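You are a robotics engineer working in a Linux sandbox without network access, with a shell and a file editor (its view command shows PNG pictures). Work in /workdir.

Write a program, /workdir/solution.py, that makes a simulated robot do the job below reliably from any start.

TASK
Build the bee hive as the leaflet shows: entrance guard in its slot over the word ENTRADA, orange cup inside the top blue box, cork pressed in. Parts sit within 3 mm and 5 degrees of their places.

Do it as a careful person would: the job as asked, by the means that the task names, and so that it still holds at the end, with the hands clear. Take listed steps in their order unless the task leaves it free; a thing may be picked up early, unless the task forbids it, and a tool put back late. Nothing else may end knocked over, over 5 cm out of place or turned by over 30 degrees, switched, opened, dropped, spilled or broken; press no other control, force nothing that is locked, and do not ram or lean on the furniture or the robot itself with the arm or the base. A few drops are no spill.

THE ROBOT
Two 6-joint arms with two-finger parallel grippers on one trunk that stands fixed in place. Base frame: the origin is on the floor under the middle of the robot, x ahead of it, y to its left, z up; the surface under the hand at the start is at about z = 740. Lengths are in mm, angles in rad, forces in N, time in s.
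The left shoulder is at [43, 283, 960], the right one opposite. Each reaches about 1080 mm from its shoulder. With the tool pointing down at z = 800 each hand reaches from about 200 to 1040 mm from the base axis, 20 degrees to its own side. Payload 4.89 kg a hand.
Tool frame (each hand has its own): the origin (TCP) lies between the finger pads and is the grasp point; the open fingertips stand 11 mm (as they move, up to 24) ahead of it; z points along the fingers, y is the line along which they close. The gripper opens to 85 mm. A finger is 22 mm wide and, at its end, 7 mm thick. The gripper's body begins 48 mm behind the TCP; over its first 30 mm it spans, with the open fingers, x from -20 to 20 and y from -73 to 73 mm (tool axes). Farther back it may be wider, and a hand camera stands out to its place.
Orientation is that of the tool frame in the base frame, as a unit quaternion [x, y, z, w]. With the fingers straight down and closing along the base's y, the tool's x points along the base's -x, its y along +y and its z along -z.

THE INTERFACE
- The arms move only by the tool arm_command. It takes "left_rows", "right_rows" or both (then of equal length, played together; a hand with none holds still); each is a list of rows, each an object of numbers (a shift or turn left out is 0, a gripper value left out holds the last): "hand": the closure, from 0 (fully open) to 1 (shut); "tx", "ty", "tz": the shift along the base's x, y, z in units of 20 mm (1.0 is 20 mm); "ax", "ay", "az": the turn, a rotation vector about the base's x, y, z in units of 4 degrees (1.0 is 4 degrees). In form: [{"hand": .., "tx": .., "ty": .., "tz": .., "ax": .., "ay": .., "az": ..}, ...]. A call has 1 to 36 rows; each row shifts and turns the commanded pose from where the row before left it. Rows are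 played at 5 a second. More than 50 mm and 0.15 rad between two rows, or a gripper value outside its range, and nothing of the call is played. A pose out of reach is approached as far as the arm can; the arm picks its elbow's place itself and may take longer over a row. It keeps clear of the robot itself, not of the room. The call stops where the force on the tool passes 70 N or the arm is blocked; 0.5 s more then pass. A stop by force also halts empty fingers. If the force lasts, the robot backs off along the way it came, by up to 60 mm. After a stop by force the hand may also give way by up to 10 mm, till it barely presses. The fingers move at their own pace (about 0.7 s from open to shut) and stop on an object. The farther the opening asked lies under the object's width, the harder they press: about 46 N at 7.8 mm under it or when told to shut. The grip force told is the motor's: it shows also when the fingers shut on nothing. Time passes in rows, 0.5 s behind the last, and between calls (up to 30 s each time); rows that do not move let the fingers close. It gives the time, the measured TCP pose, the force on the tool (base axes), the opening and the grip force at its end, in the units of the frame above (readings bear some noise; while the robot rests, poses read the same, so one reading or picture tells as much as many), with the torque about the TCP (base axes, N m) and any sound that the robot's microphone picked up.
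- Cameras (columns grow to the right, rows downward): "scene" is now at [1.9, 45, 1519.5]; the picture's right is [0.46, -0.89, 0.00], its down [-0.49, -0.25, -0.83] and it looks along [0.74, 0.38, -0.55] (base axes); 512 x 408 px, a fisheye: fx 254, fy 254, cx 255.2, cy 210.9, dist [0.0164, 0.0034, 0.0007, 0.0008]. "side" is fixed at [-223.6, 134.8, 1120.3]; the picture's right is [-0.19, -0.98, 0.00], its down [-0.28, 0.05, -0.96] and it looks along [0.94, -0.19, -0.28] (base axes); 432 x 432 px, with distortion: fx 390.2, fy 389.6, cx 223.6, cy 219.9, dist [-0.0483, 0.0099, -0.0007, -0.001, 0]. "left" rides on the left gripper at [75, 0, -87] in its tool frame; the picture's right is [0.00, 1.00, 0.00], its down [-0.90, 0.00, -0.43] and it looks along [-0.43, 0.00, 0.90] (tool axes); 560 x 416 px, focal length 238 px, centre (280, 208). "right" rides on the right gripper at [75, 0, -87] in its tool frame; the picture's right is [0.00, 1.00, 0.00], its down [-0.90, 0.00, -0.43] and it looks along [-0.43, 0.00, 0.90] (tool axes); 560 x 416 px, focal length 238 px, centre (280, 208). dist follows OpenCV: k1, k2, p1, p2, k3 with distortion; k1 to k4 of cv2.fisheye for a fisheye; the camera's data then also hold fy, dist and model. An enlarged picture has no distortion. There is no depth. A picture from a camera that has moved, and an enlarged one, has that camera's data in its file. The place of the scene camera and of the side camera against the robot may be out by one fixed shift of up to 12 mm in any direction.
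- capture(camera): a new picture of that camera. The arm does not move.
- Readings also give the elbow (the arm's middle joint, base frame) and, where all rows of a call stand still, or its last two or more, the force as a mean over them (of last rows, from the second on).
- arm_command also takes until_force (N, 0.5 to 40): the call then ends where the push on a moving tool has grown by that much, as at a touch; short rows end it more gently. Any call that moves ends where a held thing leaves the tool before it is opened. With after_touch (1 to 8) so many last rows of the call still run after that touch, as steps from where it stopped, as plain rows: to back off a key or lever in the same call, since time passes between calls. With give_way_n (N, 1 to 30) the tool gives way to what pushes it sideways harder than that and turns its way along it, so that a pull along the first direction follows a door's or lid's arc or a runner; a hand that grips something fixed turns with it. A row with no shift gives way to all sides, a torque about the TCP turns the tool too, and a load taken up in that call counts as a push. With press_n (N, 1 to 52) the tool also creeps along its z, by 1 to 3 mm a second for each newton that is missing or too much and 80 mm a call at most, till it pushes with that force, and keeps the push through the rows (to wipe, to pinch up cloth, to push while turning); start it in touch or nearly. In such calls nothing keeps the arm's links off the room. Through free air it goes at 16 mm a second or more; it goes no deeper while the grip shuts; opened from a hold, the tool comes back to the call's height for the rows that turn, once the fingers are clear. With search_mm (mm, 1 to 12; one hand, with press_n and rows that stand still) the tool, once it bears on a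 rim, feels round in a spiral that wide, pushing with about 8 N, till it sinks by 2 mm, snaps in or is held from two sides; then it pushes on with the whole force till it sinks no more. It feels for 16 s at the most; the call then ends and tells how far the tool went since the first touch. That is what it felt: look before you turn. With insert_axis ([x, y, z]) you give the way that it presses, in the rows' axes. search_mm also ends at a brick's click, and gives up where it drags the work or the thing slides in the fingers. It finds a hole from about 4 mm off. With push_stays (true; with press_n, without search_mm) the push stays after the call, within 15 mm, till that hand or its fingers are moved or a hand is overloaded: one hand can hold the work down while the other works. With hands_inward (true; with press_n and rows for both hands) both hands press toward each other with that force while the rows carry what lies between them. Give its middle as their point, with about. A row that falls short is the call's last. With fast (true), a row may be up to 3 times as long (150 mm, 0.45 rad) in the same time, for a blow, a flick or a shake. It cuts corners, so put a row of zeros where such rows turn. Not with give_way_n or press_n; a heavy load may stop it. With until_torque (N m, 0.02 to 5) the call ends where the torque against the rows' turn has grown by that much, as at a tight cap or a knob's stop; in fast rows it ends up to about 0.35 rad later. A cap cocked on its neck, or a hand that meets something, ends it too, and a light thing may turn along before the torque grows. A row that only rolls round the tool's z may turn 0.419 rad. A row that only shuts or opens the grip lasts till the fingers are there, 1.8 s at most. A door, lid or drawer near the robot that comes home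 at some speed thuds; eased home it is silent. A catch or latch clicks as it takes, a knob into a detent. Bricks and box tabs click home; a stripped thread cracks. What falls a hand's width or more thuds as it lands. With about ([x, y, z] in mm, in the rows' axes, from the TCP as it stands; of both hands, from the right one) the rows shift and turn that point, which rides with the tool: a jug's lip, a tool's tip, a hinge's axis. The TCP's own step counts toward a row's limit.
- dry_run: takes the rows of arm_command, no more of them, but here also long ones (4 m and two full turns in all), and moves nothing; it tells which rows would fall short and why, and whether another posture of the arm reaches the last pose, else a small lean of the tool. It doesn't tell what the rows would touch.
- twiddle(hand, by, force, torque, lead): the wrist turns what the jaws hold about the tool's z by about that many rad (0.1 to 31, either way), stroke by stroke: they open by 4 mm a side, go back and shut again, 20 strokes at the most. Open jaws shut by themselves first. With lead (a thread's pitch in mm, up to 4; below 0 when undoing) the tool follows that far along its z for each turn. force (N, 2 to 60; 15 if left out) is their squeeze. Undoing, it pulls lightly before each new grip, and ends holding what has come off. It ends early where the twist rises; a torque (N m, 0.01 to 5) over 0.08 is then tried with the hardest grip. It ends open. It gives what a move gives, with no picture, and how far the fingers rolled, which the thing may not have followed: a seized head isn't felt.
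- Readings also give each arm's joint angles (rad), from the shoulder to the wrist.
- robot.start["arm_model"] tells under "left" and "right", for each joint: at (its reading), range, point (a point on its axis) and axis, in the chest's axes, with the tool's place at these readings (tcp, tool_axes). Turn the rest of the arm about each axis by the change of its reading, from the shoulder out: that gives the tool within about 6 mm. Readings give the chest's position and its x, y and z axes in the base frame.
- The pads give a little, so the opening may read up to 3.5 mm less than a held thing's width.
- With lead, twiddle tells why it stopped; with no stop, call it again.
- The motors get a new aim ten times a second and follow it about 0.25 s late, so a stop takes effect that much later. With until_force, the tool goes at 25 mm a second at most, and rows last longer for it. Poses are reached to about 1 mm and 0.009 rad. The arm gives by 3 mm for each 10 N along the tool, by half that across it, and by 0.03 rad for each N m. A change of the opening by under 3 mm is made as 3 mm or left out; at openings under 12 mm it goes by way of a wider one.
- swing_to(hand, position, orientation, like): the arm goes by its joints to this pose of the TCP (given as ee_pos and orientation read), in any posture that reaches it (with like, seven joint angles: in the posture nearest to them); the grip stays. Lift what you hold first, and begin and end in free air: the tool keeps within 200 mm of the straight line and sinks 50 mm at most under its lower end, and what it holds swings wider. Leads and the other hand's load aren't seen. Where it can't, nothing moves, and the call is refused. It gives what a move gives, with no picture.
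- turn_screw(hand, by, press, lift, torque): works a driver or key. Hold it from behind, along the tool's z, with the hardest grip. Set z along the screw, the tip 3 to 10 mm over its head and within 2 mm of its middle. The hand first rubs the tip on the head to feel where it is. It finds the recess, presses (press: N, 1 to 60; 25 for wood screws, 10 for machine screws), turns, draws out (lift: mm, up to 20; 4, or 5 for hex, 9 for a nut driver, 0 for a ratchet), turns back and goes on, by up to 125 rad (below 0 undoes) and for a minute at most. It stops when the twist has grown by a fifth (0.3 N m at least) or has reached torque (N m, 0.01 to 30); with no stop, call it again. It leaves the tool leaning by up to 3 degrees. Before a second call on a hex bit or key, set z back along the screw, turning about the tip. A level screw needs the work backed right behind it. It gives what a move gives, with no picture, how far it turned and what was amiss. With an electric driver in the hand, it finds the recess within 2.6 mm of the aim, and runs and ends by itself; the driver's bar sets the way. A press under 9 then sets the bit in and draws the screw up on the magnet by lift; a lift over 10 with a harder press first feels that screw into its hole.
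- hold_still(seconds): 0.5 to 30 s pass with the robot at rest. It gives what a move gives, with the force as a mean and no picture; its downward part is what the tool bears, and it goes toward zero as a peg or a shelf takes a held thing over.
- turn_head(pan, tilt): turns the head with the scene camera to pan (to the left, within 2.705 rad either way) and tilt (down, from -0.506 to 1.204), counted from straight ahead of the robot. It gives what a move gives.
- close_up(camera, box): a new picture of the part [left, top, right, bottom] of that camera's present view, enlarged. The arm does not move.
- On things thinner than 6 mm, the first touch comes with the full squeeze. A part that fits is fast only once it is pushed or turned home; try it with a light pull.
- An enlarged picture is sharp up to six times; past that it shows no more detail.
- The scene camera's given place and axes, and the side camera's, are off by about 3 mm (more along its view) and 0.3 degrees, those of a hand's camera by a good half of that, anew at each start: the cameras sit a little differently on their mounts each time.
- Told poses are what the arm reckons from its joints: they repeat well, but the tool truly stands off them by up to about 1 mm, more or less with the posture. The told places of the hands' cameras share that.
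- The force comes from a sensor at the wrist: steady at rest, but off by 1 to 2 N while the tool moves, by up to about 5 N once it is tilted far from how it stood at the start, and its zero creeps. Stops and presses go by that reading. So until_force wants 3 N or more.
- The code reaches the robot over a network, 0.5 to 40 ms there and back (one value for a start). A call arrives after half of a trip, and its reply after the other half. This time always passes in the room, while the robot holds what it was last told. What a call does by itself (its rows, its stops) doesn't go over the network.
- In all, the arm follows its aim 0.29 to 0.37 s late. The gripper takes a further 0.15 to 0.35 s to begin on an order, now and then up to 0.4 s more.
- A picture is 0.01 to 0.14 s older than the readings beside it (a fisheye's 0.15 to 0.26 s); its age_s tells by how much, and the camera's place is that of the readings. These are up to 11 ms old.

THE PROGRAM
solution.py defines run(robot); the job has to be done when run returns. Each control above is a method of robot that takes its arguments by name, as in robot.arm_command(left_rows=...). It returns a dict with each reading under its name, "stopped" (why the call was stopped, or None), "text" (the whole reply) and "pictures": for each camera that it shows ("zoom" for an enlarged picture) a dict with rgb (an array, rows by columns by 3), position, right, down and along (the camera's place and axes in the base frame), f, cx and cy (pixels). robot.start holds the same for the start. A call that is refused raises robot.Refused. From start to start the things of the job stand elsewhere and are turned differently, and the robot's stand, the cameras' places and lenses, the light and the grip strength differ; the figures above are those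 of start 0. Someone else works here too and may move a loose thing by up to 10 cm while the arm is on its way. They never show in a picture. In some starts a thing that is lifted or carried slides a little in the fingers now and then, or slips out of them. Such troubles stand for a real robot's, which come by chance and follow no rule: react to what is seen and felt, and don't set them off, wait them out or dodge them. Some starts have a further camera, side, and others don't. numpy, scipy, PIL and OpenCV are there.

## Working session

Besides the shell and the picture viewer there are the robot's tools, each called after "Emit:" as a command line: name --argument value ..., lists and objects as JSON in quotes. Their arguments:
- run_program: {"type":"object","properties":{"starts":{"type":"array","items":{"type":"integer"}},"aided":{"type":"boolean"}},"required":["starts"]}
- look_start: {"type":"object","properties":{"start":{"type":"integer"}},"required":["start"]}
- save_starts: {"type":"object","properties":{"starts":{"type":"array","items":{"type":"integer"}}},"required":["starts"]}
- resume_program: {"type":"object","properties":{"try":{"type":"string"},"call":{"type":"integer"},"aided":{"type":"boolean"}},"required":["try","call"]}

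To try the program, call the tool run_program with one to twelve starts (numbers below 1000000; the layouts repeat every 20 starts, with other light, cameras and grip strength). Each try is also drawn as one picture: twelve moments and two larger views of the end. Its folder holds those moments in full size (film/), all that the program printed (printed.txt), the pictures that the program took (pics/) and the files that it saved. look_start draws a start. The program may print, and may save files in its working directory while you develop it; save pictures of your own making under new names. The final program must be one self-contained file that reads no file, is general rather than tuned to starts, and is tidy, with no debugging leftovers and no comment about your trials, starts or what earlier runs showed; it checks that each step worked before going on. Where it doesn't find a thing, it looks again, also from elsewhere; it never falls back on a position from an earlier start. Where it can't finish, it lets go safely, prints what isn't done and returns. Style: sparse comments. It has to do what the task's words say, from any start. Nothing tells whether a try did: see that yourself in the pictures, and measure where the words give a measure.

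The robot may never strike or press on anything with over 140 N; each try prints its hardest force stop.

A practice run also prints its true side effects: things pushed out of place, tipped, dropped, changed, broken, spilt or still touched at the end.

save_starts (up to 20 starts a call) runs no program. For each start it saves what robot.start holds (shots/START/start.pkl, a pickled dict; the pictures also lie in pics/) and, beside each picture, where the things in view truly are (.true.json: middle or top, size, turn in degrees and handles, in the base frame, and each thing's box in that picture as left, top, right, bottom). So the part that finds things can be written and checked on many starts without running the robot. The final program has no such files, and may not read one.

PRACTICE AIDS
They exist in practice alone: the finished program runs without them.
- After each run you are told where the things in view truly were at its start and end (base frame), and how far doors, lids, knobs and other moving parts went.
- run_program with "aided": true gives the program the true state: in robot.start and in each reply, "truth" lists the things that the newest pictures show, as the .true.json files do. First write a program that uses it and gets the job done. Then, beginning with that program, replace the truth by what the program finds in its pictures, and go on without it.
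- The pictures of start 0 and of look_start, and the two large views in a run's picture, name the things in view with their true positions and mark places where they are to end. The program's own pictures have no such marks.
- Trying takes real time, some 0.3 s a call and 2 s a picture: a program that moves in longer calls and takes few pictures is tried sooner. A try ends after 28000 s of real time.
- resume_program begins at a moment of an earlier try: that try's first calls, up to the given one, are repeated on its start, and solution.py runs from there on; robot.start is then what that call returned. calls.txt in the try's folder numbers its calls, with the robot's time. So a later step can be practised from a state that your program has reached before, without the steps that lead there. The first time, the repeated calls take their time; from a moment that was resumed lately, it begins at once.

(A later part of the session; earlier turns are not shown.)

```bash
cd /workdir && cat src/00_head.py src/10_shapes.py
```

```text
"""Builds the bee hive of the leaflet.

Parts are located by fitting edge models to camera pictures. A small planner picks a
hand, a grasp and a path that keep clear of everything seen. Every part is measured
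again in the hand before it is set down, and once more in its place afterwards.
"""
import collections
import contextlib
import functools
import itertools
import math

import cv2
import numpy as np
from scipy.optimize import least_squares
from scipy.spatial.transform import Rotation

X, Y, Z = np.eye(3)
HANDS = ("left", "right")


# ---------------------------------------------------------------- rigid motions

def frame(position=(0, 0, 0), rotation=None):
    pose = np.eye(4)
    pose[:3, 3] = position
    if rotation is not None:
        pose[:3, :3] = rotation
    return pose


def spin(vector):
    return cv2.Rodrigues(np.asarray(vector, float))[0]


def turn(axis, degrees):
    return frame(rotation=spin(axis * math.radians(degrees)))


def turn_vector(rotation):
    return Rotation.from_matrix(rotation).as_rotvec()


def inverse(pose):
    return frame(-pose[:3, :3].T @ pose[:3, 3], pose[:3, :3].T)


def carry(pose, points):
    return np.asarray(points, float) @ pose[:3, :3].T + pose[:3, 3]


def shifted(pose, shift):
    return frame(pose[:3, 3] + shift, pose[:3, :3])


def unit(vector):
    return vector / np.maximum(np.linalg.norm(vector, axis=-1, keepdims=True), 1e-9)


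def heading(vector):
    return math.degrees(math.atan2(vector[1], vector[0]))


def upright(pose):
    return frame(pose[:3, 3]) @ turn(Z, heading(pose[:3, 0]))


def angle_between(a, b):
    return math.degrees(math.acos(np.clip(unit(a) @ unit(b), -1, 1)))


def difference(a, b):
    """Distance in mm and angle in degrees between two poses."""
    cosine = (np.trace(a[:3, :3].T @ b[:3, :3]) - 1) / 2
    return float(np.linalg.norm(a[:3, 3] - b[:3, 3])), math.degrees(math.acos(np.clip(cosine, -1, 1)))


def between(a, b, share):
    rotation = spin(turn_vector(b[:3, :3] @ a[:3, :3].T) * share) @ a[:3, :3]
    return frame(a[:3, 3] + share * (b[:3, 3] - a[:3, 3]), rotation)


# ---------------------------------------------------------------- part models
# A part's frame lies at the middle of its underside, z up, its front towards -y.

OUTER, INNER, SPIGOT = 62.0, 45.0, 7.0
LEVEL = np.eye(4)
Solid = collections.namedtuple("Solid", "axes half is_round bore")


class Shape:
    """Edges to see a thing by, solids to hide and to collide, and its ways of resting."""

    def __init__(self, name, spacing, height):
        self.name, self.spacing, self.height = name, spacing, height
        self.points, self.tangents, self.tags = np.zeros((0, 3)), np.zeros((0, 3)), np.zeros(0, "U6")
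        self.solids, self.skin = [], np.zeros((0, 3))
        self.rests, self.tumbles = [LEVEL], []
        self.twins = [LEVEL]
        self.lookalikes, self.near_likes = [LEVEL], []
        self.round = False

    def add(self, points, tangents, tag):
        self.points = np.vstack([self.points, points])
        self.tangents = np.vstack([self.tangents, np.broadcast_to(tangents, np.shape(points))])
        self.tags = np.append(self.tags, [tag] * len(points))

    def line(self, a, b, tag="edge", spacing=None):
        a, b = np.array(a, float), np.array(b, float)
        count = max(1, round(np.linalg.norm(b - a) / (spacing or self.spacing)) - 1)
        self.add(np.linspace(a, b, count + 2)[1:-1], unit(b - a), tag)

    def loop(self, corners, tag="edge", spacing=None):
        for a, b in zip(corners, corners[1:] + corners[:1]):
            self.line(a, b, tag, spacing)

    def rectangle(self, xs, ys, z, tag="edge"):
        self.loop([(xs[0], ys[0], z), (xs[1], ys[0], z), (xs[1], ys[1], z), (xs[0], ys[1], z)], tag)

    def posts(self, xs, ys, zs, tag="edge"):
        for x, y in itertools.product(xs, ys):
            self.line((x, y, zs[0]), (x, y, zs[1]), tag)

    def ring(self, radius, z, tag="edge", axes=LEVEL, count=32):
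        a = np.arange(count) * 2 * np.pi / count
        self.add(carry(axes, np.c_[radius * np.cos(a), radius * np.sin(a), np.full(count, z)]),
                 np.c_[-np.sin(a), np.cos(a), np.zeros(count)] @ axes[:3, :3].T, tag)

    def block(self, xs, ys, zs, axes=LEVEL, bore=0.0):
        ends = np.array([xs, ys, zs], float)
        self.solids.append(Solid(axes @ frame(ends.mean(1)), np.abs(ends[:, 1] - ends[:, 0]) / 2, False, bore))

    def drum(self, radius, zs, axes=LEVEL):
        half = np.array([radius, radius, (zs[1] - zs[0]) / 2])
        self.solids.append(Solid(axes @ frame(Z * sum(zs) / 2), half, True, 0.0))

    def paint(self, xs, ys, zs, axes=LEVEL):
        self.skin = np.vstack([self.skin, carry(axes, list(itertools.product(xs, ys, zs)))])

    def paint_round(self, radius, zs, count=12):
        for a in np.arange(count) * 2 * np.pi / count:
            self.paint([radius * math.cos(a)], [radius * math.sin(a)], zs)

    @property
    def middle(self):
        return Z * self.height / 2

    def radius(self):
        return float(np.linalg.norm(self.points - self.middle, axis=1).max())

    @property
    def small(self):
        return self.radius < 40

    def lowest(self, pose):
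        corners = np.array(list(itertools.product((-1, 1), repeat=3)))
        blocks = [carry(solid.axes, corners * solid.half) for solid in self.solids if not solid.is_round]
        return carry(pose, np.vstack([self.points, *blocks]))[:, 2].min()

    def outline(self, eye):
        """Edge points, their tangents and tags, with the sides of round solids as seen from eye."""
        points, tangents = [self.points], [self.tangents]
        for axes, half, is_round, _ in self.solids:
            if is_round:
                e = carry(inverse(axes), eye)
                spread = math.acos(min(1, half[0] / max(math.hypot(e[0], e[1]), 1e-6)))
                for a in math.atan2(e[1], e[0]) + np.array([-spread, spread]):
                    foot = np.array([half[0] * math.cos(a), half[0] * math.sin(a), 0])
                    points.append(carry(axes, foot + np.outer(np.linspace(-0.7, 0.7, 5), half[2] * Z)))
                    tangents.append(np.tile(axes[:3, 2], (5, 1)))
        points = np.vstack(points)
        return points, np.vstack(tangents), np.append(self.tags, ["edge"] * (len(points) - len(self.tags)))


def add_walls(shape, foot):
    top, outer, inner = shape.height, (-OUTER, OUTER), (-INNER, INNER)
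    shape.rectangle(outer, outer, top)
    shape.rectangle(inner, inner, top)
    shape.posts(outer, outer, (foot, top))
    for side in (-1, 1):
        shape.block(outer, (side * INNER, side * OUTER), (foot, top))
        shape.block((side * INNER, side * OUTER), outer, (foot, top))
    for quarter in range(4):
        shape.paint(np.linspace(-53, 35, 6), [53.5], [top], turn(Z, 90 * quarter))


def base_shape():
    shape = Shape("base", 8, 31)
    add_walls(shape, 22)
    shape.rectangle((-44.8, 44.8), (-44.8, 44.8), 22)
    shape.loop([(-61.6, -62, 22), (-61.6, -96.8, 22), (61.6, -96.8, 22), (61.6, -62, 22)])
    shape.rectangle((-61.8, 61.8), (-97, 61.8), 0, "weak")
    shape.posts((-61.8, 61.8), (-97,), (0, 22))
    shape.block((-61.6, 61.6), (-96.8, 61.6), (0, 22))
    shape.paint(np.linspace(-52, 52, 5), [-70], [22])
    shape.paint([-52, 52], [-88], [22])
    shape.lookalikes = [turn(Z, 90 * k) for k in range(4)]
    return shape


def box_shape(name, height, floor, hole):
    shape = Shape(name, 8, height)
    add_walls(shape, SPIGOT)
    shape.rectangle((-OUTER, OUTER), (-OUTER, OUTER), SPIGOT, "weak")
    shape.rectangle((-44.6, 44.6), (-44.6, 44.6), floor, "weak")
    shape.rectangle((-43, 43), (-43, 43), 0, "weak")
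    shape.ring(hole, floor, count=20)
    shape.block((-44, 44), (-44, 44), (0, floor), bore=hole)
    for x, y in itertools.product((-1, 1), (-1, 1)):
        shape.line((x * INNER, y * INNER, height), (x * OUTER, y * INNER, height), "seam", 3)
    for quarter in range(4):
        shape.paint(np.linspace(-45, 45, 3), [OUTER], [15, height - 8], turn(Z, 90 * quarter))
        shape.paint(np.linspace(-53, 35, 4), [53.5], [SPIGOT], turn(Z, 90 * quarter))
    shape.twins = [LEVEL, turn(Z, 180)]
    shape.lookalikes = [LEVEL, turn(Z, 90)]
    return with_tumbles(shape, 90)


def resting(shape, rotation):
    """The pose in which a shape, so turned, lies on z = 0 with its middle over the origin."""
    pose = rotation @ frame(-shape.middle)
    return shifted(pose, -Z * shape.lowest(pose))


def with_tumbles(shape, period):
    """Adds the ways in which a fallen part may lean; its looks repeat after period degrees."""
    for tilt in range(0, 181, 15):
        count = max(1, round(period / 15 * math.sin(math.radians(tilt))))
        shape.tumbles += [resting(shape, turn(X, tilt) @ turn(Z, period * k / count)) for k in range(count)]
    return shape


def yellow_shape():
    shape = box_shape("yellow box", 52, 9, 32)
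    wall, back, front, top = -OUTER, -OUTER - 5.2, -OUTER - 8, 37
    for k in (-1, 1):
        shape.loop([(k * 25, wall, top), (k * 25, front, top), (k * 14, front, top), (k * 14, back, top),
                    (k * 21, back, top), (k * 21, wall, top)], "rail", 2.5)
        shape.line((k * 25, front, 9), (k * 25, front, top), "rail", 4)
        shape.line((k * 14, front, 12), (k * 14, front, top), "rail", 4)
        shape.block((k * 25, k * 21), (front, wall), (9, top))
        shape.block((k * 25, k * 14), (front, back), (9, top))
    shape.line((-25, front, 9), (25, front, 9), "rail", 5)
    shape.ring(4.9, 0, "rail", frame((0, wall, 29)) @ turn(X, 90), 8)
    shape.block((-25, 25), (front, wall), (9, 12))
    shape.twins = [LEVEL]
    shape.lookalikes = [turn(Z, 90 * k) for k in range(4)]
    return shape


def blue_shape():
    shape = box_shape("blue box", 42, 12, 19)
    for k in (-1, 1):
        shape.rectangle((k * 28, k * 36), (-28, 28), 12)
    return shape


def lid_shape():
    shape = Shape("lid", 8, 40)
    plate = (-63.7, 63.7)
    shape.rectangle(plate, plate, 23)
    shape.rectangle(plate, plate, 7.6, "weak")
    shape.block(plate, plate, (7.6, 23), bore=7.9)
    shape.block((-44, 44), (-44, 44), (0, 7.6), bore=7.9)
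    shape.ring(7.9, 23, count=28)
    for k in (-1, 1):
        cleat = (k * 36.4, k * 51.5), (-53.3, 53.3)
        shape.rectangle(*cleat, 39.9)
        shape.rectangle(*cleat, 23, "weak")
        shape.block(*cleat, (23, 39.9))
        shape.paint([k * 44], np.linspace(-44, 44, 5), [39.9])
        shape.paint([k * 20], np.linspace(-50, 50, 5), [23])
        shape.paint([k * 55], np.linspace(-50, 50, 5), [7.6])
        shape.paint([k * 63.7], np.linspace(-50, 50, 3), [15])
        shape.paint(np.linspace(-50, 50, 3), [k * 63.7], [15])
    shape.rectangle((-44, 44), (-44, 44), 0.5, "weak")
    shape.twins = [LEVEL, turn(Z, 180)]
    return with_tumbles(shape, 180)


def round_rests(shape, radius):
    shape.round = True
    shape.rests = [LEVEL, frame(Z * radius) @ turn(X, 90) @ frame(-shape.middle),
                   frame(Z * shape.height) @ turn(X, 180)]
    shape.twins = [turn(Z, 15 * k) for k in range(24)]
    with_tumbles(shape, 1)


def cup_shape():
    shape = Shape("cup", 3, 26)
    shape.ring(18, 26)
    shape.ring(14.9, 26)
    shape.ring(18, 0.3, "weak")
    shape.drum(18, (0.3, 26))
    shape.paint_round(16.5, [26])
    shape.paint_round(18, [7, 19])
    shape.paint_round(10, [0.3], 6)
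    round_rests(shape, 18)
    return shape


def cork_shape():
    shape = Shape("cork", 3, 28)
    shape.ring(11.1, 27.9, "weak")
    shape.ring(11.95, 26.8)
    shape.ring(11.95, 9.7, "weak")
    shape.ring(7.7, 0.8, "weak", count=20)
    shape.drum(11.95, (9.7, 26.8))
    shape.drum(11.1, (20, 27.9))
    shape.drum(7.7, (0.8, 9.7))
    shape.paint_round(7, [27.9], 8)
    shape.paint_round(12, [17], 10)
    shape.paint_round(4, [0.8], 4)
    round_rests(shape, 12)
    return shape


def guard_shape():
    shape = Shape("guard", 3, 44)
    for y in (-2, 2):
        shape.loop([(-20, y, 44), (20, y, 44), (20, y, 2.4), (17.6, y, 0), (-17.6, y, 0), (-20, y, 2.4)])
        shape.paint([-14, -5, 5, 14], [y], [6, 17, 28, 38])
    for k in (-1, 1):
        for y in (-2, 2):
            shape.line((k * 20, y, 2.4), (k * 17.6, y, 0), spacing=0.9)
        shape.line((k * 20, -2, 44), (k * 20, 2, 44), spacing=1.3)
    shape.paint([-14, -5, 5, 14], [0], [44])
    shape.block((-20, 20), (-2, 2), (2.4, 44))
    shape.block((-17.6, 17.6), (-2, 2), (0, 44))
    spout = frame((0, -2, 18)) @ turn(X, 90)
    shape.ring(5.5, 16, axes=spout, count=16)
    shape.drum(5.5, (0, 16), spout)
    shape.near_likes = [frame(shape.middle) @ turn(Z, flip) @ turn(Y, 90 * k) @ frame(-shape.middle)
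                        for flip in (0, 180) for k in range(4)]
    # It leans on its spout and one edge of the plate, or lies on its back.
    tilts = [turn(X, 38), turn(X, -90), turn(X, 128), turn(X, 42.2) @ turn(Y, 90), turn(X, 42.2) @ turn(Y, -90)]
    shape.rests = [resting(shape, tilt) for tilt in tilts]
    shape.tumbles = shape.rests + [resting(shape, turn(X, tilt) @ turn(Y, 90 * k)) for tilt in (-55, -25, 5) for k in range(4)]
    return shape


def block_shape():
    shape = Shape("parts block", 7, 17)
    shape.rectangle((-35, 35), (-55, 55), 17)
    shape.rectangle((-35, 35), (-55, 55), 0, "weak")
    shape.rectangle((-21, 21), (26, 30), 17)
    shape.ring(8.6, 17, axes=frame((0, -28, 0)), count=12)
    shape.block((-35, 35), (-55, 55), (0, 17))
    shape.paint([-25, 0, 25], [-46, -8, 12, 44], [17])
    shape.lookalikes = [LEVEL, turn(Z, 180)]
    return shape


def leaflet_shape():
    shape = Shape("leaflet", 16, 265)
    board = frame((0, -96, 0)) @ turn(X, -27.5)
    shape.loop([tuple(carry(board, c)) for c in ((-210, 0, 0), (210, 0, 0), (210, 0, 297), (-210, 0, 297))])
    shape.block((-210, 210), (0, 3), (0, 297), board)
    shape.block((-210, 210), (-93, 96), (0, 1.5))
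    return shape


BASE, YELLOW, BLUE, LID = base_shape(), yellow_shape(), blue_shape(), lid_shape()
GREEN = box_shape("green box", 52, 9, 24)
CUP, CORK, GUARD = cup_shape(), cork_shape(), guard_shape()
BLOCK, LEAFLET = block_shape(), leaflet_shape()
POST = Shape("unknown thing", 1, 170)
POST.drum(26, (0, 170))


class Solids:
    """The solids of several placed shapes, for tests of sight and of distance."""

    def __init__(self, placed):
        self.placed = placed
        solids = [solid for shape, _ in placed for solid in shape.solids]
        poses = np.reshape([pose @ solid.axes for shape, pose in placed for solid in shape.solids], (-1, 4, 4))
        self.centre, self.axes = poses[:, :3, 3].copy(), poses[:, :3, :3].copy()
        self.half = np.reshape([solid.half for solid in solids], (-1, 3))
        self.is_round = np.array([solid.is_round for solid in solids], bool)
        self.bore = np.array([solid.bore for solid in solids])

    def cast(self, points, rays, grow):
        """How far along each ray, as a share of it, the first solid begins; 1 where there is none."""
        start = (points - self.centre[:, None]) @ self.axes
        ray = rays @ self.axes
        ray[np.abs(ray) < 1e-9] = 1e-9
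        half = self.half[:, None] + grow
        a, b = (-half - start) / ray, (half - start) / ray
        near, far = np.minimum(a, b).max(2), np.maximum(a, b).min(2)
        if self.is_round.any():
            p, d = start[self.is_round, :, :2], ray[self.is_round, :, :2]
            dd, pd = (d * d).sum(2), (p * d).sum(2)
            chord = np.sqrt(np.maximum(pd * pd - dd * ((p * p).sum(2) - half[self.is_round, :, 0] ** 2), 0))
            near[self.is_round] = np.maximum(near[self.is_round], (-pd - chord) / dd)
            far[self.is_round] = np.minimum(far[self.is_round], (-pd + chord) / dd)
        hit = (near < far) & (far > 0)
        i, j = np.nonzero(hit & (self.bore > 0)[:, None])
        ends = [start[i, j, :2] + np.maximum(share[i, j, None], 0) * ray[i, j, :2] for share in (near, far)]
        hit[i, j] = np.linalg.norm(ends, axis=2).max(0) > self.bore[i] - grow
        return np.where(hit, near, 1).min(0, initial=1)

    def hide(self, points, eye, grow=-0.15):
        return self.cast(points, eye - points, grow) < 1

    def sink(self, points, level):
        """How far points can sink till they meet a solid or the level."""
        depth = points[:, 2] - level
        return depth * self.cast(points, np.outer(depth, (1e-4, 1e-4, -1)), 0)

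    def gaps(self, spheres, limit=60.0):
        """How far each sphere (x, y, z, radius) is from the nearest solid, up to limit."""
        points, radii = spheres[:, :3], spheres[:, 3]
        reach = np.linalg.norm(self.half, axis=1)[:, None] + radii + limit
        squared = (self.centre ** 2).sum(1)[:, None] + (points ** 2).sum(1) - 2 * self.centre @ points.T
        solid, sphere = np.nonzero(squared < reach ** 2)
        local = np.einsum("ni,nij->nj", points[sphere] - self.centre[solid], self.axes[solid])
        out = np.abs(local) - self.half[solid]
        is_round, bore, off_axis = self.is_round[solid], self.bore[solid], np.hypot(local[:, 0], local[:, 1])
        out[is_round, 0] = (off_axis - self.half[solid, 0])[is_round]
        out[is_round, 1] = -1e3
        out[:, 0] = np.maximum(out[:, 0], np.where(bore > 0, bore - off_axis, -1e3))
        distance = np.linalg.norm(np.maximum(out, 0), axis=1) + np.minimum(out.max(1), 0)
        gaps = np.full(len(spheres), float(limit))
        np.minimum.at(gaps, sphere, distance - radii[sphere])
        return gaps

    def room_for(self, shape, pose):
        """How near a shape comes to these solids; below zero where it would be inside them."""
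        cores = [np.r_[solid.axes[:3, 3], solid.half.min()] for solid in shape.solids if not solid.bore]
        return self.gaps(moved(pose, np.vstack([balls(shape.points, 0), cores]))).min()


def balls(points, radius):
    points = np.reshape(np.array(list(points), float), (-1, 3))
    return np.c_[points, np.full(len(points), float(radius))]


def moved(pose, spheres):
    return np.c_[carry(pose, spheres[:, :3]), spheres[:, 3]]
```

```bash
cd /workdir && cat src/80_job.py | sed -n 1,380p
```

```text
# ---------------------------------------------------------------- the job

EASY, TRIES = 3.5, 8
HELD_SLACK = np.array([5, 0.6, 5, 1.5, 6, 1.5])
NUDGES = ((0, 0), (0, 0.9), (1.1, 0), (-1.1, 0), (0, -1.1), (0, 1.9), (1.6, 1.6), (-1.6, 1.6), (-1.6, -1.6), (1.6, -1.6))


class Step:
    """A part, the thing that takes it, its place there, and how far over that place it is last measured."""

    def __init__(self, thing, parent, place, over, most_drop=0.0):
        self.thing, self.parent, self.place = thing, parent, frame(place)
        self.over, self.most_drop, self.tries, self.put_aside = over, most_drop, 0, False


def misfit(shape, pose, goal):
    """How far a part is from a place, in mm and in degrees, whichever of its twins is nearest."""
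    distance = np.linalg.norm(carry(pose, shape.middle) - carry(goal, shape.middle))
    if shape.round:
        return distance, angle_between(pose[:3, 2], goal[:3, 2])
    return distance, min(difference(pose, goal @ twin)[1] for twin in shape.twins)


class Job:
    def __init__(self, robot):
        self.robot, self.readings = robot, dict(robot.start, snapped=False)
        self.hands = [Hand(robot, self.readings, name) for name in HANDS]
        self.mishaps = (Trouble, robot.Refused, ValueError, cv2.error)
        self.world, self.current, self.doubtful = World(), None, []
        self.base, self.axis_for, self.brown = self.world.one(BASE), {}, {}
        yellow, green, lid = (self.world.one(shape) for shape in (YELLOW, GREEN, LID))
        blue, top_blue = self.world.all(BLUE)
        self.steps = [Step(yellow, self.base, (0, 0, 24), 13),
                      Step(self.world.one(GUARD), yellow, (0, -64.6, 12), 46, 18),
                      Step(green, yellow, (0, 0.6, 45), 14),
                      Step(blue, green, (0, 0, 45), 13),
                      Step(top_blue, blue, (0, 0, 35), 13),
                      Step(self.world.one(CUP), top_blue, (0, 0, 5), 13),
                      Step(lid, top_blue, (0, 0, 35), 13),
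                      Step(self.world.one(CORK), lid, (0, 0, 13), 15)]

    # ------------------------------------------------------------ moving

    def planner(self, *without):
        return Planner(self.world, self.world.placed(*without) + self.doubtful)

    def travel(self, hand, goal):
        for other in self.hands:
            if other is not hand and goal is not hand.park:
                self.park(other)
        legs = self.planner(hand.load).route(hand, goal)
        if legs is None:
            raise Trouble("no free path")
        if not all(hand.follow(leg) for leg in legs):
            raise Trouble("stopped on the way")
        if difference(hand.pose, goal)[0] > 6:
            raise Trouble("the hand fell short")

    def bring(self, hand, goal):
        """Carries the load low over the table, and lifts it only beside the hive."""
        way = self.planner(hand.load).beside(hand, goal)
        self.travel(hand, way[0])
        if not hand.follow(way[1:]):
            raise Trouble("stopped on the way")

    def park(self, hand):
        if difference(hand.pose, hand.park)[0] > 10:
            self.travel(hand, hand.park)

    def visit(self, vantages):
        """Goes to the first of some vantages that a path leads to."""
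        for hand, pose in vantages[:8]:
            if self.planner(hand.load).route(hand, pose) is not None:
                self.travel(hand, pose)
                return hand
        raise Trouble("no place to look from")

    # ------------------------------------------------------------ seeing

    def balanced(self, camera, view):
        if camera not in self.brown:
            self.brown[camera] = view.table_colour(self.world.centre)
        return view.balance(self.brown[camera])

    def look(self, hand, point=None, radius=None):
        return self.balanced(hand.name, hand.look(point, radius))

    def head_views(self, pans, tilt):
        views = []
        for pan in pans:
            self.readings.update(self.robot.turn_head(pan=pan, tilt=tilt))
            picture = self.robot.close_up(camera="scene", box=[166, 121, 346, 301])["pictures"]["zoom"]
            correction = frame(camera_pose(picture)[:3, :3].T @ self.world.head_error)
            views.append(self.balanced("scene", View(picture, correction)))
        return views

    def survey(self, things):
        for hand in self.hands:
            self.park(hand)
        views = []
        for pans, tilt in (((0, 0.42, -0.42), 0.78), ((0.2, 0.75, -0.2, -0.75), 0.9)):
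            views += self.head_views(pans, tilt)
            for thing in things:
                if thing.pose is None:
                    self.world.find(thing, views)
            if all(thing.pose is not None for thing in things):
                break
        return views

    def sightings(self, view, thing, span, guess=None):
        """Fits of a loose thing in a picture, round its place or round a guess, the best first."""
        shape, others, level = thing.shape, self.world.solids(thing), self.world.level
        fits = [best_reading(view, refine(view, shape, pose, others, self.world.slack(shape, pose), reach), others)
                for pose, reach in ([(thing.pose, 12)] if guess is None else [(thing.pose, 4), (guess, 4)])]
        distance, angle = misfit(shape, fits[0].pose, thing.pose)
        fits[0].expected = not thing.lost and distance < 3 and angle < 8
        if guess is not None or not fits[0].certain:
            middle = carry(thing.pose if guess is None else guess, shape.middle)
            fits += search(view, shape, others, level, middle, span)
            if thing.fallen and not any(fit.certain for fit in fits):
                fits += search(view, shape, others, level, middle, span, fallen=True)
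        for fit in fits if shape.small else ():
            fit.possible &= is_borne(shape, fit.pose, others, level, 8)
        fits.sort(key=lambda f: -f.merit)
        trace("spot", shape.name, fits[0], thing.pose, view=view)  #D
        return fits

    def accept(self, view, thing, fit):
        thing.front_seen = fit.rails > 5 or (thing.front_seen and difference(thing.pose, fit.pose)[1] < 30)
        slack = self.world.slack(thing.shape, fit.pose)
        thing.pose = refine(view, thing.shape, fit.pose, self.world.solids(thing), slack, 2).pose
        if thing.shape.small:
            self.world.posts = [(shape, pose) for shape, pose in self.world.posts if difference(pose, thing.pose)[0] > 50]

    def examine(self, hand, thing, span):
        """Finds a thing in a wide picture; a small one is then told for certain in an enlarged one."""
        wide, tried = self.look(hand), []
        if thing.fallen:
            self.review(wide, thing)
        for fit in self.sightings(wide, thing, span):
            view, middle = wide, carry(fit.pose, thing.shape.middle)
            if thing.shape.small:
                if len(tried) > 2 or not wide.in_frame(middle) or any(np.linalg.norm(middle - spot) < 20 for spot in tried):
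                    continue
                tried.append(middle)
                view = self.look(hand, middle, 65)
                fit = self.sightings(view, thing, 0, fit.pose)[0]
            if fit.sure:
                self.accept(view, thing, fit)
                thing.lost = False
                self.review(wide, thing)
                return True
        thing.lost = True
        return False

    def review(self, view, *without):
        """Keeps up with the other loose things that a picture shows."""
        for thing in self.world.things:
            if thing.placed or thing.shape in (BASE, LEAFLET) or thing in without or thing.pose is None:
                continue
            in_sight = view.edges(thing.shape, thing.pose, self.world.solids(thing))[4]
            if in_sight > 0.8 and view.scale(thing.middle) > 0.65:
                fit = self.sightings(view, thing, 120)[0]
                moved_off = np.linalg.norm(carry(fit.pose, thing.shape.middle) - thing.middle) > 10
                if fit.certain and (moved_off or not thing.shape.small):
                    self.accept(view, thing, fit)
                    thing.lost = thing.shape.small

    def measure_fixed(self, hand, view, thing, reach):
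        """Takes a better measure of a part of the hive; one that is plainly not there has to be set again."""
        slack = np.array([4, 4, 1.5, 0.15, 0.15, 3])
        fit = refine(view, thing.shape, thing.pose, self.world.solids(thing), slack, reach)
        trace("fixed", thing.shape.name, fit, thing.pose, view=view)  #D
        if fit.sure or fit.crisp:
            thing.pose, thing.seen_by = fit.pose, hand
        elif fit.in_sight > 0.45 and fit.edge < 0.55:
            thing.placed, thing.lost, thing.fallen = False, True, True
            raise Trouble(f"the {thing.shape.name} is not where it was")

    def measure_parent(self, step, plan):
        """Measures what takes a part with the hand that will bring it, held much as it will be then."""
        hand, parent = plan.hand, step.parent
        turns = [plan.goal @ plan.grasp.pose @ turn(X, a) @ turn(Y, b)
                 for a, b in itertools.product((0, -18, 18), repeat=2)]
        self.visit(self.planner().vantages([hand], parent, self.world.placed(parent), turns, (0.6, 0.9)))
        self.measure_fixed(hand, self.look(hand, parent.middle, 115), parent, 8)

    def measure_base(self, hand, yaw, distance, first):
        """Fits the base in a picture taken with the hand so turned and so far off; gives both."""
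        placed = self.world.placed(self.base)
        others, ahead = Solids(placed), heading(self.base.middle - hand.arm.root)
        turns = [turn(Z, ahead + yaw + more) @ turn(Y, -tilt) @ turn(X, side) @ DOWN
                 for more in (0, -15, 15) for tilt, side in ((0, 0), (15, 0), (0, 15), (0, -15))]
        self.visit(self.planner().vantages([hand], self.base, placed, turns, (distance,)))
        view = self.look(hand) if first else self.look(hand, self.base.middle, 125)
        fit = Fit(view, BASE, upright(self.base.pose), others)
        if first:
            fit = match_near(view, BASE, np.r_[self.base.pose[:2, 3], self.world.level], others, 40, rise=3) or fit
        fit = refine(view, BASE, fit.pose, others, np.array([5, 5, 5, 0.05, 0.05, 2]), 6)
        trace("calibrate", hand.name, fit, self.base.pose, view=view)  #D
        return view, fit

    def calibrate(self, hand):
        """Finds how a hand's camera sits on its mount, from several views of the base."""
        seen = []
        for yaw, distance in ((0, 1.8), (0, 0.8), (-75, 0.8), (75, 0.8)):
            with contextlib.suppress(Trouble):
                view, fit = self.measure_base(hand, yaw, distance, not seen)
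                if fit.sure:
                    seen.append((view.pose, inverse(view.pose) @ fit.pose))
                    self.world.move_base(fit.pose)
        if not seen:
            return

        def unpack(v):
            return frame(v[:3], spin(v[3:6])), frame(v[6:9]) @ turn(Z, v[9])

        def residuals(v):
            correction, base = unpack(v)
            errors = [inverse(base) @ camera @ correction @ found for camera, found in seen]
            return np.concatenate([np.r_[e[:3, 3] / 0.35, turn_vector(e[:3, :3]) / (0.01, 0.01, 0.003)] for e in errors]
                                  + [v[:3] / (1.5, 1.5, 2.5), v[3:6] / 0.003, [(v[8] - self.world.level) / 0.5]])

        guess = np.r_[np.zeros(6), self.base.pose[:3, 3], heading(self.base.pose[:3, 0])]
        answer = least_squares(residuals, guess)
        hand.correction, base = unpack(answer.x)
        trace("camera", hand.name, answer.x[:3], np.degrees(answer.x[3:6]), answer.x[6:], "cost", answer.cost)  #D
        self.world.move_base(base)
        self.base.seen_by, self.axis_for[hand] = hand, base[:3, 3]

    def seek(self, thing):
        """Looks for a thing that is not where it was thought to be, and keeps clear of that place meanwhile."""
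        last = thing.pose
        self.doubtful = [] if last is None else [(thing.shape, last)]
        try:
            thing.lost = not self.look_for(thing)
        finally:
            self.doubtful = []
            if thing.lost:
                thing.pose = last
        if thing.lost:
            raise Trouble("it is nowhere to be seen")

    def look_for(self, thing):
        """Looks nearby, then from the head, then all over the table."""
        if thing.pose is not None and self.look_round(thing, 3):
            return True
        thing.not_at, thing.lost = [], True
        for _ in range(3):
            thing.pose = None
            self.survey([thing])
            if thing.pose is not None:
                thing.not_at.append(thing.pose[:3, 3])
                if self.look_round(thing, 2):
                    return True
            thing.fallen = True
        for across, along in itertools.product((0, 230, -230, 430, -430), (-110, 110)):
            thing.pose = frame(carry(self.base.pose, (across, along, 0)))
            if self.look_round(thing, 1):
                return True
        return False

    def look_round(self, thing, count):
        distance = 210 / (60 + 0.8 * thing.shape.radius)
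        vantages = self.planner(thing).vantages(self.hands, thing, self.world.placed(thing), distances=(distance,))
        for _ in range(count):
            try:
                hand = self.visit(vantages)
            except Trouble:
                return False
            if self.examine(hand, thing, 200) and (thing.front_seen or thing.shape is not YELLOW):
                return True
            vantages = [(h, pose) for h, pose in vantages if angle_between(pose[:3, 0], hand.pose[:3, 0]) > 70]
        return False

    def measure_held(self, hand):
        """Measures how the load sits in the fingers; gives the picture."""
        thing, shape = hand.load, hand.load.shape
        if not hand.grips(hand.width):
            raise Trouble("it has left the fingers")
        view = self.look(hand, carry(hand.pose @ hand.hold, shape.middle), max(60, 1.2 * shape.radius))
        others, axes = self.world.solids(thing), view.tool[:3, :3]
        fit = refine(view, shape, thing.pose, others, HELD_SLACK, 4, axes)
        if not fit.crisp:
            pivot = frame(Z * (fingertip(hand.width) - 7))
            starts = [view.tool @ frame((x, 0, z)) @ pivot @ turn(Y, angle) @ inverse(pivot) @ hand.hold
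                      for x in (-6, 0, 6) for z in (0, 6) for angle in (-30, -15, 0, 15, 30)]
            fits = [refine(view, shape, start, others, HELD_SLACK, 7, axes) for start in starts]
            fit = max([fit] + fits, key=lambda f: f.evidence + 3 * (f is fit))
        trace("held", shape.name, fit, thing.pose, view=view, axes=axes)  #D
        if fit.edge < 0.6:
            raise Trouble("it cannot be made out in the fingers")
        thing.pose, hand.hold = fit.pose, inverse(view.tool) @ fit.pose
        return view

    # ------------------------------------------------------------ choosing

    def ideal(self, step):
        """A part's place if everything under it sat exactly in the middle."""
        below = next((s for s in self.steps if s.thing is step.parent), None)
        place = frame(step.place[:3, 3] * [1, step.thing.shape is GUARD, 1])
        return (self.ideal(below) if below else self.base.pose) @ place

    def goal(self, step):
        if not step.parent.placed and step.parent is not self.base:
            return self.ideal(step)
        parent = min((step.parent.pose @ twin for twin in step.parent.shape.twins),
                     key=lambda pose: difference(pose, self.base.pose)[1])
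        return parent @ step.place

    def plan_step(self, step, planner):
        goals = [self.goal(step) @ twin for twin in step.thing.shape.twins]
        return planner.transfer(self.hands, step.thing, goals, step.most_drop)

    def planner_at(self, step):
        """A planner for the room as it will be when a step's turn comes."""
        before = [s for s in self.steps[:self.steps.index(step)] if not s.thing.placed]
        return Planner(self.world, self.world.placed(step.thing, *[s.thing for s in before])
                       + [(s.thing.shape, self.ideal(s)) for s in before])

    def free_spots(self, thing, hand):
        """Places on the table with room round them and in easy reach, the best first."""
        ground, radius = self.world.ground, thing.shape.radius
        room = self.world.solids(thing).gaps(balls(ground + 10 * Z, radius), 80)
        hive = np.linalg.norm(ground - self.base.pose[:3, 3], axis=1)
        inland = np.array([self.world.inland(point) for point in ground])
        reach = np.linalg.norm((ground - hand.arm.root)[:, :2], axis=1)
        cost = -room / 25 + np.abs(reach - 600) / 150 + np.maximum(0, 220 - hive) / 40 + np.maximum(0, hive - 350) / 100
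        cost += np.maximum(0, 130 - inland) / 50 + np.linalg.norm(ground - thing.middle, axis=1) / 600
        spots = []
        for k in np.argsort(cost):
            if room[k] > 12 and hive[k] < 520 and all(np.linalg.norm(ground[k] - spot) > 75 for spot in spots):
                spots.append(ground[k])
        return spots[:12]

    def plan_staging(self, step, rest):
        """A move to a free spot of the table, and a way of resting there, from which the step is easier."""
        thing, shape, start = step.thing, step.thing.shape, step.thing.pose
        now, then, plans = self.planner(thing), self.planner_at(step), []

        def poses(spot, rest):
            yaws = [0] if shape.round and rest is shape.rests[0] else range(0, 360, 30)
            return [frame(spot) @ turn(Z, yaw) @ rest for yaw in yaws]

        def later_cost(spot):
            direct = self.plan_step(step, then)
            cost = direct.cost if direct else np.inf
            if cost > EASY and rest is not shape.rests[0]:
                again = now.transfer(self.hands, thing, poses(spot, shape.rests[0]))
                cost = min(cost, again.cost + 1 if again else np.inf)
            return cost

        holds = now.holds(self.hands, thing)
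        for count, spot in enumerate(self.free_spots(thing, min(holds, key=lambda h: h[0])[1]) if holds else ()):
            for staged in poses(spot, rest):
                plan = now.transfer(self.hands, thing, [staged @ twin for twin in shape.twins])
                if plan:
                    thing.pose = staged
                    plan.later, thing.pose = later_cost(spot), start
                    plans.append(plan)
            if any(plan.total < 3.5 + 1.5 * count for plan in plans) or (count > 5 and not plans):
                break
        return min((plan for plan in plans if plan.later < np.inf), key=lambda plan: plan.total, default=None)

    def choose(self, step):
        """The plan for a step's part: straight to its place, or first to a better spot."""
        shape = step.thing.shape
        plan = self.plan_step(step, self.planner_at(step))
        if plan and plan.cost < EASY and not (shape.round and lean(plan.goal @ plan.grasp.pose) > 20):
            return plan
        for rest in shape.rests:
            staging = self.plan_staging(step, rest)
            if staging and (plan is None or staging.later < plan.cost - 1):
                return staging
            if plan:
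                break
        return plan
```

```bash
cd /workdir && cat src/80_job.py | sed -n 381,730p
```

```text
    # ------------------------------------------------------------ handling

    def pick(self, step, aside=False):
        thing = step.thing
        for count in range(5):
            if thing.pose is None or thing.lost or (thing.shape is YELLOW and not thing.front_seen):
                self.seek(thing)
            plan = self.plan_staging(step, thing.shape.rests[0]) if aside else self.choose(step)
            trace("plan", thing.shape.name, plan, thing.pose)  #D
            if plan is None:
                self.make_room(thing)
                continue
            if plan.later is None and step is not self.current:
                return None
            hand, grasp, expected = plan.hand, plan.grasp, thing.pose
            on_hive = thing.fallen and np.linalg.norm((thing.middle - self.base.middle)[:2]) < 70 + thing.shape.radius
            if plan.later is None and step.parent.seen_by is not hand and (thing.shape.small or not on_hive):
                self.measure_parent(step, plan)
            self.travel(hand, plan.start)
            hand.set_opening(grasp.opening)
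            if not self.examine(hand, thing, 150):
                continue
            distance, angle = difference(thing.pose, expected)
            way = self.planner(thing).way_in(hand, thing, grasp)
            if distance < 15 and angle < 10 and way and self.take(hand, thing, grasp, way, trusting=count > 2):
                return plan
        raise Trouble("it could not be taken")

    def make_room(self, thing):
        """For a part that the fingers cannot get round: moves a loose neighbour away, or draws it into the open."""
        thing.lost, own = True, Solids([(thing.shape, thing.pose)])
        for step in self.to_do():
            other = step.thing
            if (other is not thing and other.pose is not None and not step.put_aside
                    and own.room_for(other.shape, other.pose) < 25
                    and (other.shape.small or np.abs(carry(inverse(other.pose), thing.middle)[:2]).max() > OUTER)):
                step.put_aside = True
                plan = self.pick(step, aside=True)
                self.put_down(plan.hand, plan.goal, plan.grasp.opening)
                return
        self.drag(thing)

    def drag(self, thing):
        found = self.planner(thing).drag(self.hands, thing) if thing.shape.small else None
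        if found is None:
            raise Trouble("no way to take it")
        hand, pose, shift = found
        trace("drag", thing.shape.name, hand.name, lean(pose), shift)  #D
        over = self.planner(thing).over(thing.shape, thing.pose, pose, 0)
        self.travel(hand, over)
        hand.set_opening(0)
        if hand.follow([shifted(pose, 8 * Z)], 4, until_force=5):
            self.lower(hand, shifted(pose, -3 * Z), 3)
        hand.follow([hand.pose] * 4 + [shifted(hand.pose, shift)], 3, press_n=8, insert_axis=[0, 0, -1])
        trace("dragged", hand.pose[:3, 3] - pose[:3, 3], hand.force)  #D
        hand.rise(over[2, 3] - hand.pose[2, 3], 6)
        hand.set_opening(60)
        thing.pose, thing.fallen = shifted(thing.pose, shift), True

    def take(self, hand, thing, grasp, way, trusting):
        """From over a part: feels down, checks that it is still there, grips and lifts it."""
        expected = thing.pose
        if hand.follow(way[:1], 10) and hand.follow(way[1:], 4, until_force=5):
            view = self.look(hand, thing.middle, max(45, 1.2 * thing.shape.radius))
            fit = refine(view, thing.shape, thing.pose, self.world.solids(thing), self.world.slack(thing.shape, thing.pose), 4)
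            trace("between", thing.shape.name, fit, thing.pose, view=view)  #D
            confirmed = (fit.good or fit.crisp) and misfit(thing.shape, fit.pose, expected)[0] < 5
            if confirmed or trusting:
                thing.pose = fit.pose if confirmed else expected
                hand.set_opening(grasp.squeeze)
                trace("grip", hand.opening, hand.readings[hand.name + "_grip_force"], hand.force)  #D
                if hand.grips(grasp.width):
                    hand.load, hand.width = thing, grasp.width
                    hand.hold = inverse(view.tool) @ thing.pose
                    hand.hold[1, 3] -= (hand.hold @ grasp.pose)[1, 3]
                    thing.placed = thing.fallen = False
                    if thing.shape is CORK:
                        self.readings["snapped"] = False
                    if not hand.rise(20, 5):
                        raise Trouble("it did not come up")
                    self.measure_held(hand)
                    return True
                hand.set_opening(grasp.opening)
        hand.follow([pose for pose in way[-2::-1] if pose[2, 3] > hand.pose[2, 3]], 12)
        return False

    def lower(self, hand, seat, force=6.0):
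        """Feels down towards a pose; gives how high over it the hand was stopped."""
        hand.follow([shifted(seat, -4 * Z)], 1.3, until_force=force)
        trace("lower", hand.pose[:3, 3] - seat[:3, 3], hand.force, hand.readings[hand.name + "_wrist_torque"])  #D
        return hand.pose[2, 3] - seat[2, 3]

    def release(self, hand, opening, pose):
        thing, planner = hand.load, self.planner(hand.load)
        hand.let_go(opening)
        thing.pose = pose
        hand.follow(planner.way_out(hand, thing.shape, pose, hand.pose, opening)
                    or [planner.over(thing.shape, pose, hand.pose, opening)], 8)

    def put_down(self, hand, goal, opening):
        self.travel(hand, shifted(goal, (LOOSE_HEIGHT + 10) * Z) @ inverse(hand.hold))
        self.review(self.look(hand), hand.load)
        self.measure_held(hand)
        seat = goal @ inverse(hand.hold)
        if not hand.follow([shifted(seat, 7 * Z)], 4, until_force=4) or self.lower(hand, seat, 3) > 5:
            hand.rise(LOOSE_HEIGHT)
            raise Trouble("something is in the way on the table")
        self.release(hand, opening, goal)

    def insert(self, hand, step, plan):
        """Carries the load over its place, measures both, and feels it in."""
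        thing = step.thing
        twin = inverse(self.goal(step)) @ plan.goal
        twin = min(thing.shape.twins, key=lambda t: difference(t, twin)[1])

        def seat(nudge=(0, 0)):
            return self.goal(step) @ frame((*nudge, 0)) @ twin @ inverse(hand.hold)

        self.bring(hand, shifted(seat(), (step.over + 16) * Z))
        for nudge in NUDGES:
            for _ in range(4):
                if not hand.follow([shifted(seat(nudge), step.over * Z)], 3, until_force=8):
                    hand.rise(8, 3)
                hold = hand.hold
                view = self.measure_held(hand)
                if thing.shape.small:
                    self.measure_fixed(hand, view, step.parent, 2)
                distance, angle = misfit(thing.shape, hand.hold, hold)
                if distance < 1 and angle < 1.5:
                    break
            if thing.shape is GUARD:
                seated = self.slide_guard(hand, step, seat(nudge), plan.grasp)
            else:
                hand.follow([shifted(seat(nudge), (step.over - 2) * Z)], 2)
                height = self.lower(hand, seat(nudge))
                seated = self.push_cork_in(hand, seat(nudge), height) if thing.shape is CORK else height < 2.0
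            if seated:
                if thing.shape not in (GUARD, CORK):
                    self.centre(hand, step)
                self.release(hand, plan.grasp.opening, self.goal(step) @ twin)
                return
            hand.follow([shifted(hand.pose, (seat()[2, 3] + step.over - hand.pose[2, 3]) * Z)], 3)
        raise Trouble("it does not go in")

    def centre(self, hand, step):
        """Uses the play of a seated part to bring it towards the hive's axis."""
        place = self.goal(step)[:3, 3]
        aim = place + np.clip(self.axis_for.get(hand, place) - place, -1.0, 1.0)
        for _ in range(3):
            miss = (aim - (hand.pose @ hand.hold)[:3, 3]) * [1, 1, 0]
            trace("centre", miss, aim - place, hand.force)  #D
            if np.linalg.norm(miss) < 0.35:
                break
            hand.follow([shifted(hand.pose, miss)])

    def slide_guard(self, hand, step, seat, grasp):
        """Brings the guard's lower edge to the wall and slides it down the wall into the rails."""
        goal = self.goal(step)
        tipped = goal @ turn(X, 2) @ inverse(goal) @ seat
        strain, drop = self.planner(step.thing).release(hand, tipped, grasp, step.most_drop + 2)
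        if strain == np.inf:
            raise Trouble("the fingers hold it too low")
        way = [shifted(tipped, goal[:3, :3] @ (0, y, z)) for y, z in ((-2, step.over - 2), (-2, 31), (0.8, 29.5), (0.8, drop))]
        if hand.follow(way[:3], 2, until_force=6):
            hand.follow(way[3:], 1.3, until_force=5)
        trace("guard", drop, hand.pose[:3, 3] - way[3][:3, 3], hand.force)  #D
        return hand.pose[2, 3] - seat[2, 3] < min(drop + 3, 21)

    def push_cork_in(self, hand, seat, height):
        if height > 9.3:
            return False
        hand.command([{"tz": 0.0}] * 12, press_n=25, insert_axis=[0, 0, -1])
        trace("cork", hand.pose[:3, 3] - seat[:3, 3], hand.force, "heard" in hand.readings["text"])  #D
        return hand.pose[2, 3] - seat[2, 3] < 7

    def press(self, step):
        """Pushes a part home from above with the shut fingertips."""
        thing = step.thing
        forces = (20, 36, 46, 52) if thing.shape is CORK else (12,)
        top, planner = carry(thing.pose, thing.shape.height * Z), self.planner(thing)
        poses = [(hand, frame(top) @ turn(Z, yaw) @ turn(Y, -tilt) @ DOWN @ frame(-Z * fingertip(0)))
                 for hand in self.hands for yaw in range(0, 360, 15) for tilt in (0, 6, 12)]
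        hand, pose = min(poses, key=lambda p: planner.strain(p[0], shifted(p[1], 4 * Z), 0) + lean(p[1]) / 6
                         + difference(p[0].pose, p[1])[0] / 300 + difference(p[0].pose, p[1])[1] / 200)
        self.travel(hand, shifted(pose, 28 * Z))
        hand.set_opening(0)
        hand.follow([shifted(pose, 8 * Z)], 4, until_force=6)
        self.lower(hand, pose, 4)
        for push in forces:
            if not self.readings["snapped"]:
                hand.command([{"tz": 0.0}] * 10, press_n=push, push_stays=True)
        hand.command([{"tz": 0.0}] * 8, press_n=4)
        trace("press", hand.pose[:3, 3] - pose[:3, 3], hand.force, "heard" in hand.readings["text"])  #D
        hand.follow([shifted(pose, 35 * Z)], 5)
        hand.set_opening(60)
        return hand

    def check(self, hand, step):
        """Looks whether a part sits in its place, and again from other sides if it seems not to."""
        thing, shape, small = step.thing, step.thing.shape, step.thing.shape.small
        others, expected, thing.lost = self.world.solids(thing), thing.pose, True
        slack = np.array([1.2, 1.2, 4, 2, 2, 3] if small else [3, 3, 4, 2, 2, 3])
        vantages = self.planner().vantages([hand], thing, self.world.placed(thing), distances=(0.9, 1.3))
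        for count in range(3):
            if count or hand.preview(hand.pose).edges(shape, expected, others)[4] < 0.6:
                self.visit(vantages)
            view = self.look(hand, thing.middle, max(70, 1.3 * shape.radius))
            fit = refine(view, shape, expected, others, slack, 6)
            if small:
                self.measure_fixed(hand, view, step.parent, 4)
            trace("check", shape.name, fit, self.goal(step), view=view, axes=self.goal(step)[:3, :3])  #D
            if fit.sure or fit.crisp:
                thing.pose, thing.seen_by, thing.lost = fit.pose, hand, False
                distance, angle = misfit(shape, fit.pose, self.goal(step))
                thing.placed = distance < 2.3 and angle < (4 if small else 1.5)
            if thing.placed:
                thing.pose = upright(fit.pose)
                break
            vantages = [(h, pose) for h, pose in vantages if angle_between(pose[:3, 0], hand.pose[:3, 0]) > 40]
        thing.fallen = not thing.placed
        if thing.placed and shape is CORK and not self.readings["snapped"]:
            thing.placed = False
            raise Trouble("it has not snapped home")

    # ------------------------------------------------------------ the whole

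    def is_seated(self, step):
        """Whether a part is down in its place, though perhaps not quite home."""
        thing = step.thing
        if thing.pose is None or thing.lost or not (step.parent.placed or step.parent is self.base):
            return False
        off = carry(inverse(self.goal(step)), thing.middle) - thing.shape.middle
        angle = misfit(thing.shape, thing.pose, self.goal(step))[1]
        if thing.shape in (GUARD, CORK):
            return math.hypot(*off[:2]) < 5 and off[2] < (20 if thing.shape is GUARD else 8) and angle < 12
        return np.linalg.norm(off) < 2.3 and angle < (4 if thing.shape.small else 1.5)

    def move_part(self, step):
        """Takes a step's part and sets it in its place, or on a better spot of the table."""
        thing = step.thing
        if thing.pose is None or thing.lost:
            self.seek(thing)
        if self.is_seated(step) and (thing.shape is not GUARD or step.tries % 3):
            hand = self.press(step) if thing.shape in (GUARD, CORK) else step.parent.seen_by
        else:
            plan = self.pick(step)
            if plan is None:
                return
            if plan.later is not None:
                self.put_down(plan.hand, plan.goal, plan.grasp.opening)
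                return
            self.insert(plan.hand, step, plan)
            hand = self.press(step) if thing.shape is CORK and not self.readings["snapped"] else plan.hand
        self.check(hand, step)

    def recover(self):
        """Frees the hands after trouble."""
        for hand in self.hands:
            thing = hand.load
            if thing and hand.grips(hand.width):
                try:
                    self.lay_aside(hand)
                except self.mishaps:
                    hand.follow([shifted(hand.pose, Z * (self.world.level - hand.pose[2, 3]))], 4, until_force=4)
            if hand.load:
                pose = hand.pose @ hand.hold
                fall = self.world.solids(thing).sink(carry(pose, thing.shape.points), self.world.level).min()
                self.release(hand, hand.width + 15, shifted(pose, -fall * Z))
                thing.lost = thing.fallen = True

    def lay_aside(self, hand):
        thing, opening = hand.load, hand.width + 15
        planner = self.planner(thing)
        goals = [frame(spot) @ turn(Z, yaw) @ rest @ twin for spot in self.free_spots(thing, hand)
                 for yaw in range(0, 360, 30) for rest in thing.shape.rests for twin in thing.shape.twins]
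        strains = [planner.strain(hand, goal @ inverse(hand.hold), opening) for goal in goals]
        if min(strains, default=np.inf) == np.inf:
            raise Trouble("no place to lay it")
        self.put_down(hand, goals[np.argmin(strains)], opening)

    def attempt(self, step):
        try:
            self.move_part(step)
        except self.mishaps as trouble:
            print(f"{step.thing.shape.name}: {trouble}")
            trace("TROUBLE", step.thing.shape.name, trouble)  #D
            self.recover()

    def prepare(self):
        """Finds everything from the head, and makes sure of the base with the hand cameras."""
        for hand in self.hands:
            hand.follow([hand.park])
        while self.base.seen_by is None:
            self.base.pose = None
            views = self.survey(self.world.things)
            if self.base.pose is None or len(self.base.not_at) == 3:
                raise Trouble("the base is nowhere to be seen")
            self.base.not_at.append(self.base.pose[:3, 3])
            self.world.map_table(views)
            for hand in self.hands:
                self.calibrate(hand)
        for thing in self.world.things:
            thing.lost = thing.shape.small

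    def look_ahead(self):
        """Fetches small parts out of corners that the growing hive would shut off."""
        for step in self.steps[self.steps.index(self.current) + 1:]:
            thing = step.thing
            if thing.shape.small and not thing.placed and thing.vetted is not thing.pose:
                self.attempt(step)
                thing.vetted = thing.pose

    def build(self):
        self.prepare()
        while self.to_do():
            step = self.current = self.to_do()[0]
            if step.tries == TRIES:
                raise Trouble(f"the {step.thing.shape.name} could not be put in its place")
            step.tries += 1
            self.look_ahead()
            self.attempt(step)
            if step.thing.placed:
                print(f"{step.thing.shape.name}: in its place")

    def to_do(self):
        return [step for step in self.steps if not step.thing.placed]

    def withdraw(self):
        self.recover()
        for hand in self.hands:
            try:
                self.park(hand)
            except self.mishaps:
                hand.rise(60)


def run(robot):
    job = Job(robot)
    try:
        job.build()
    except job.mishaps as trouble:
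        print("Stopped:", trouble)
    finally:
        job.withdraw()
    if job.to_do():
        print("Not done:", ", ".join(step.thing.shape.name for step in job.to_do()))
```

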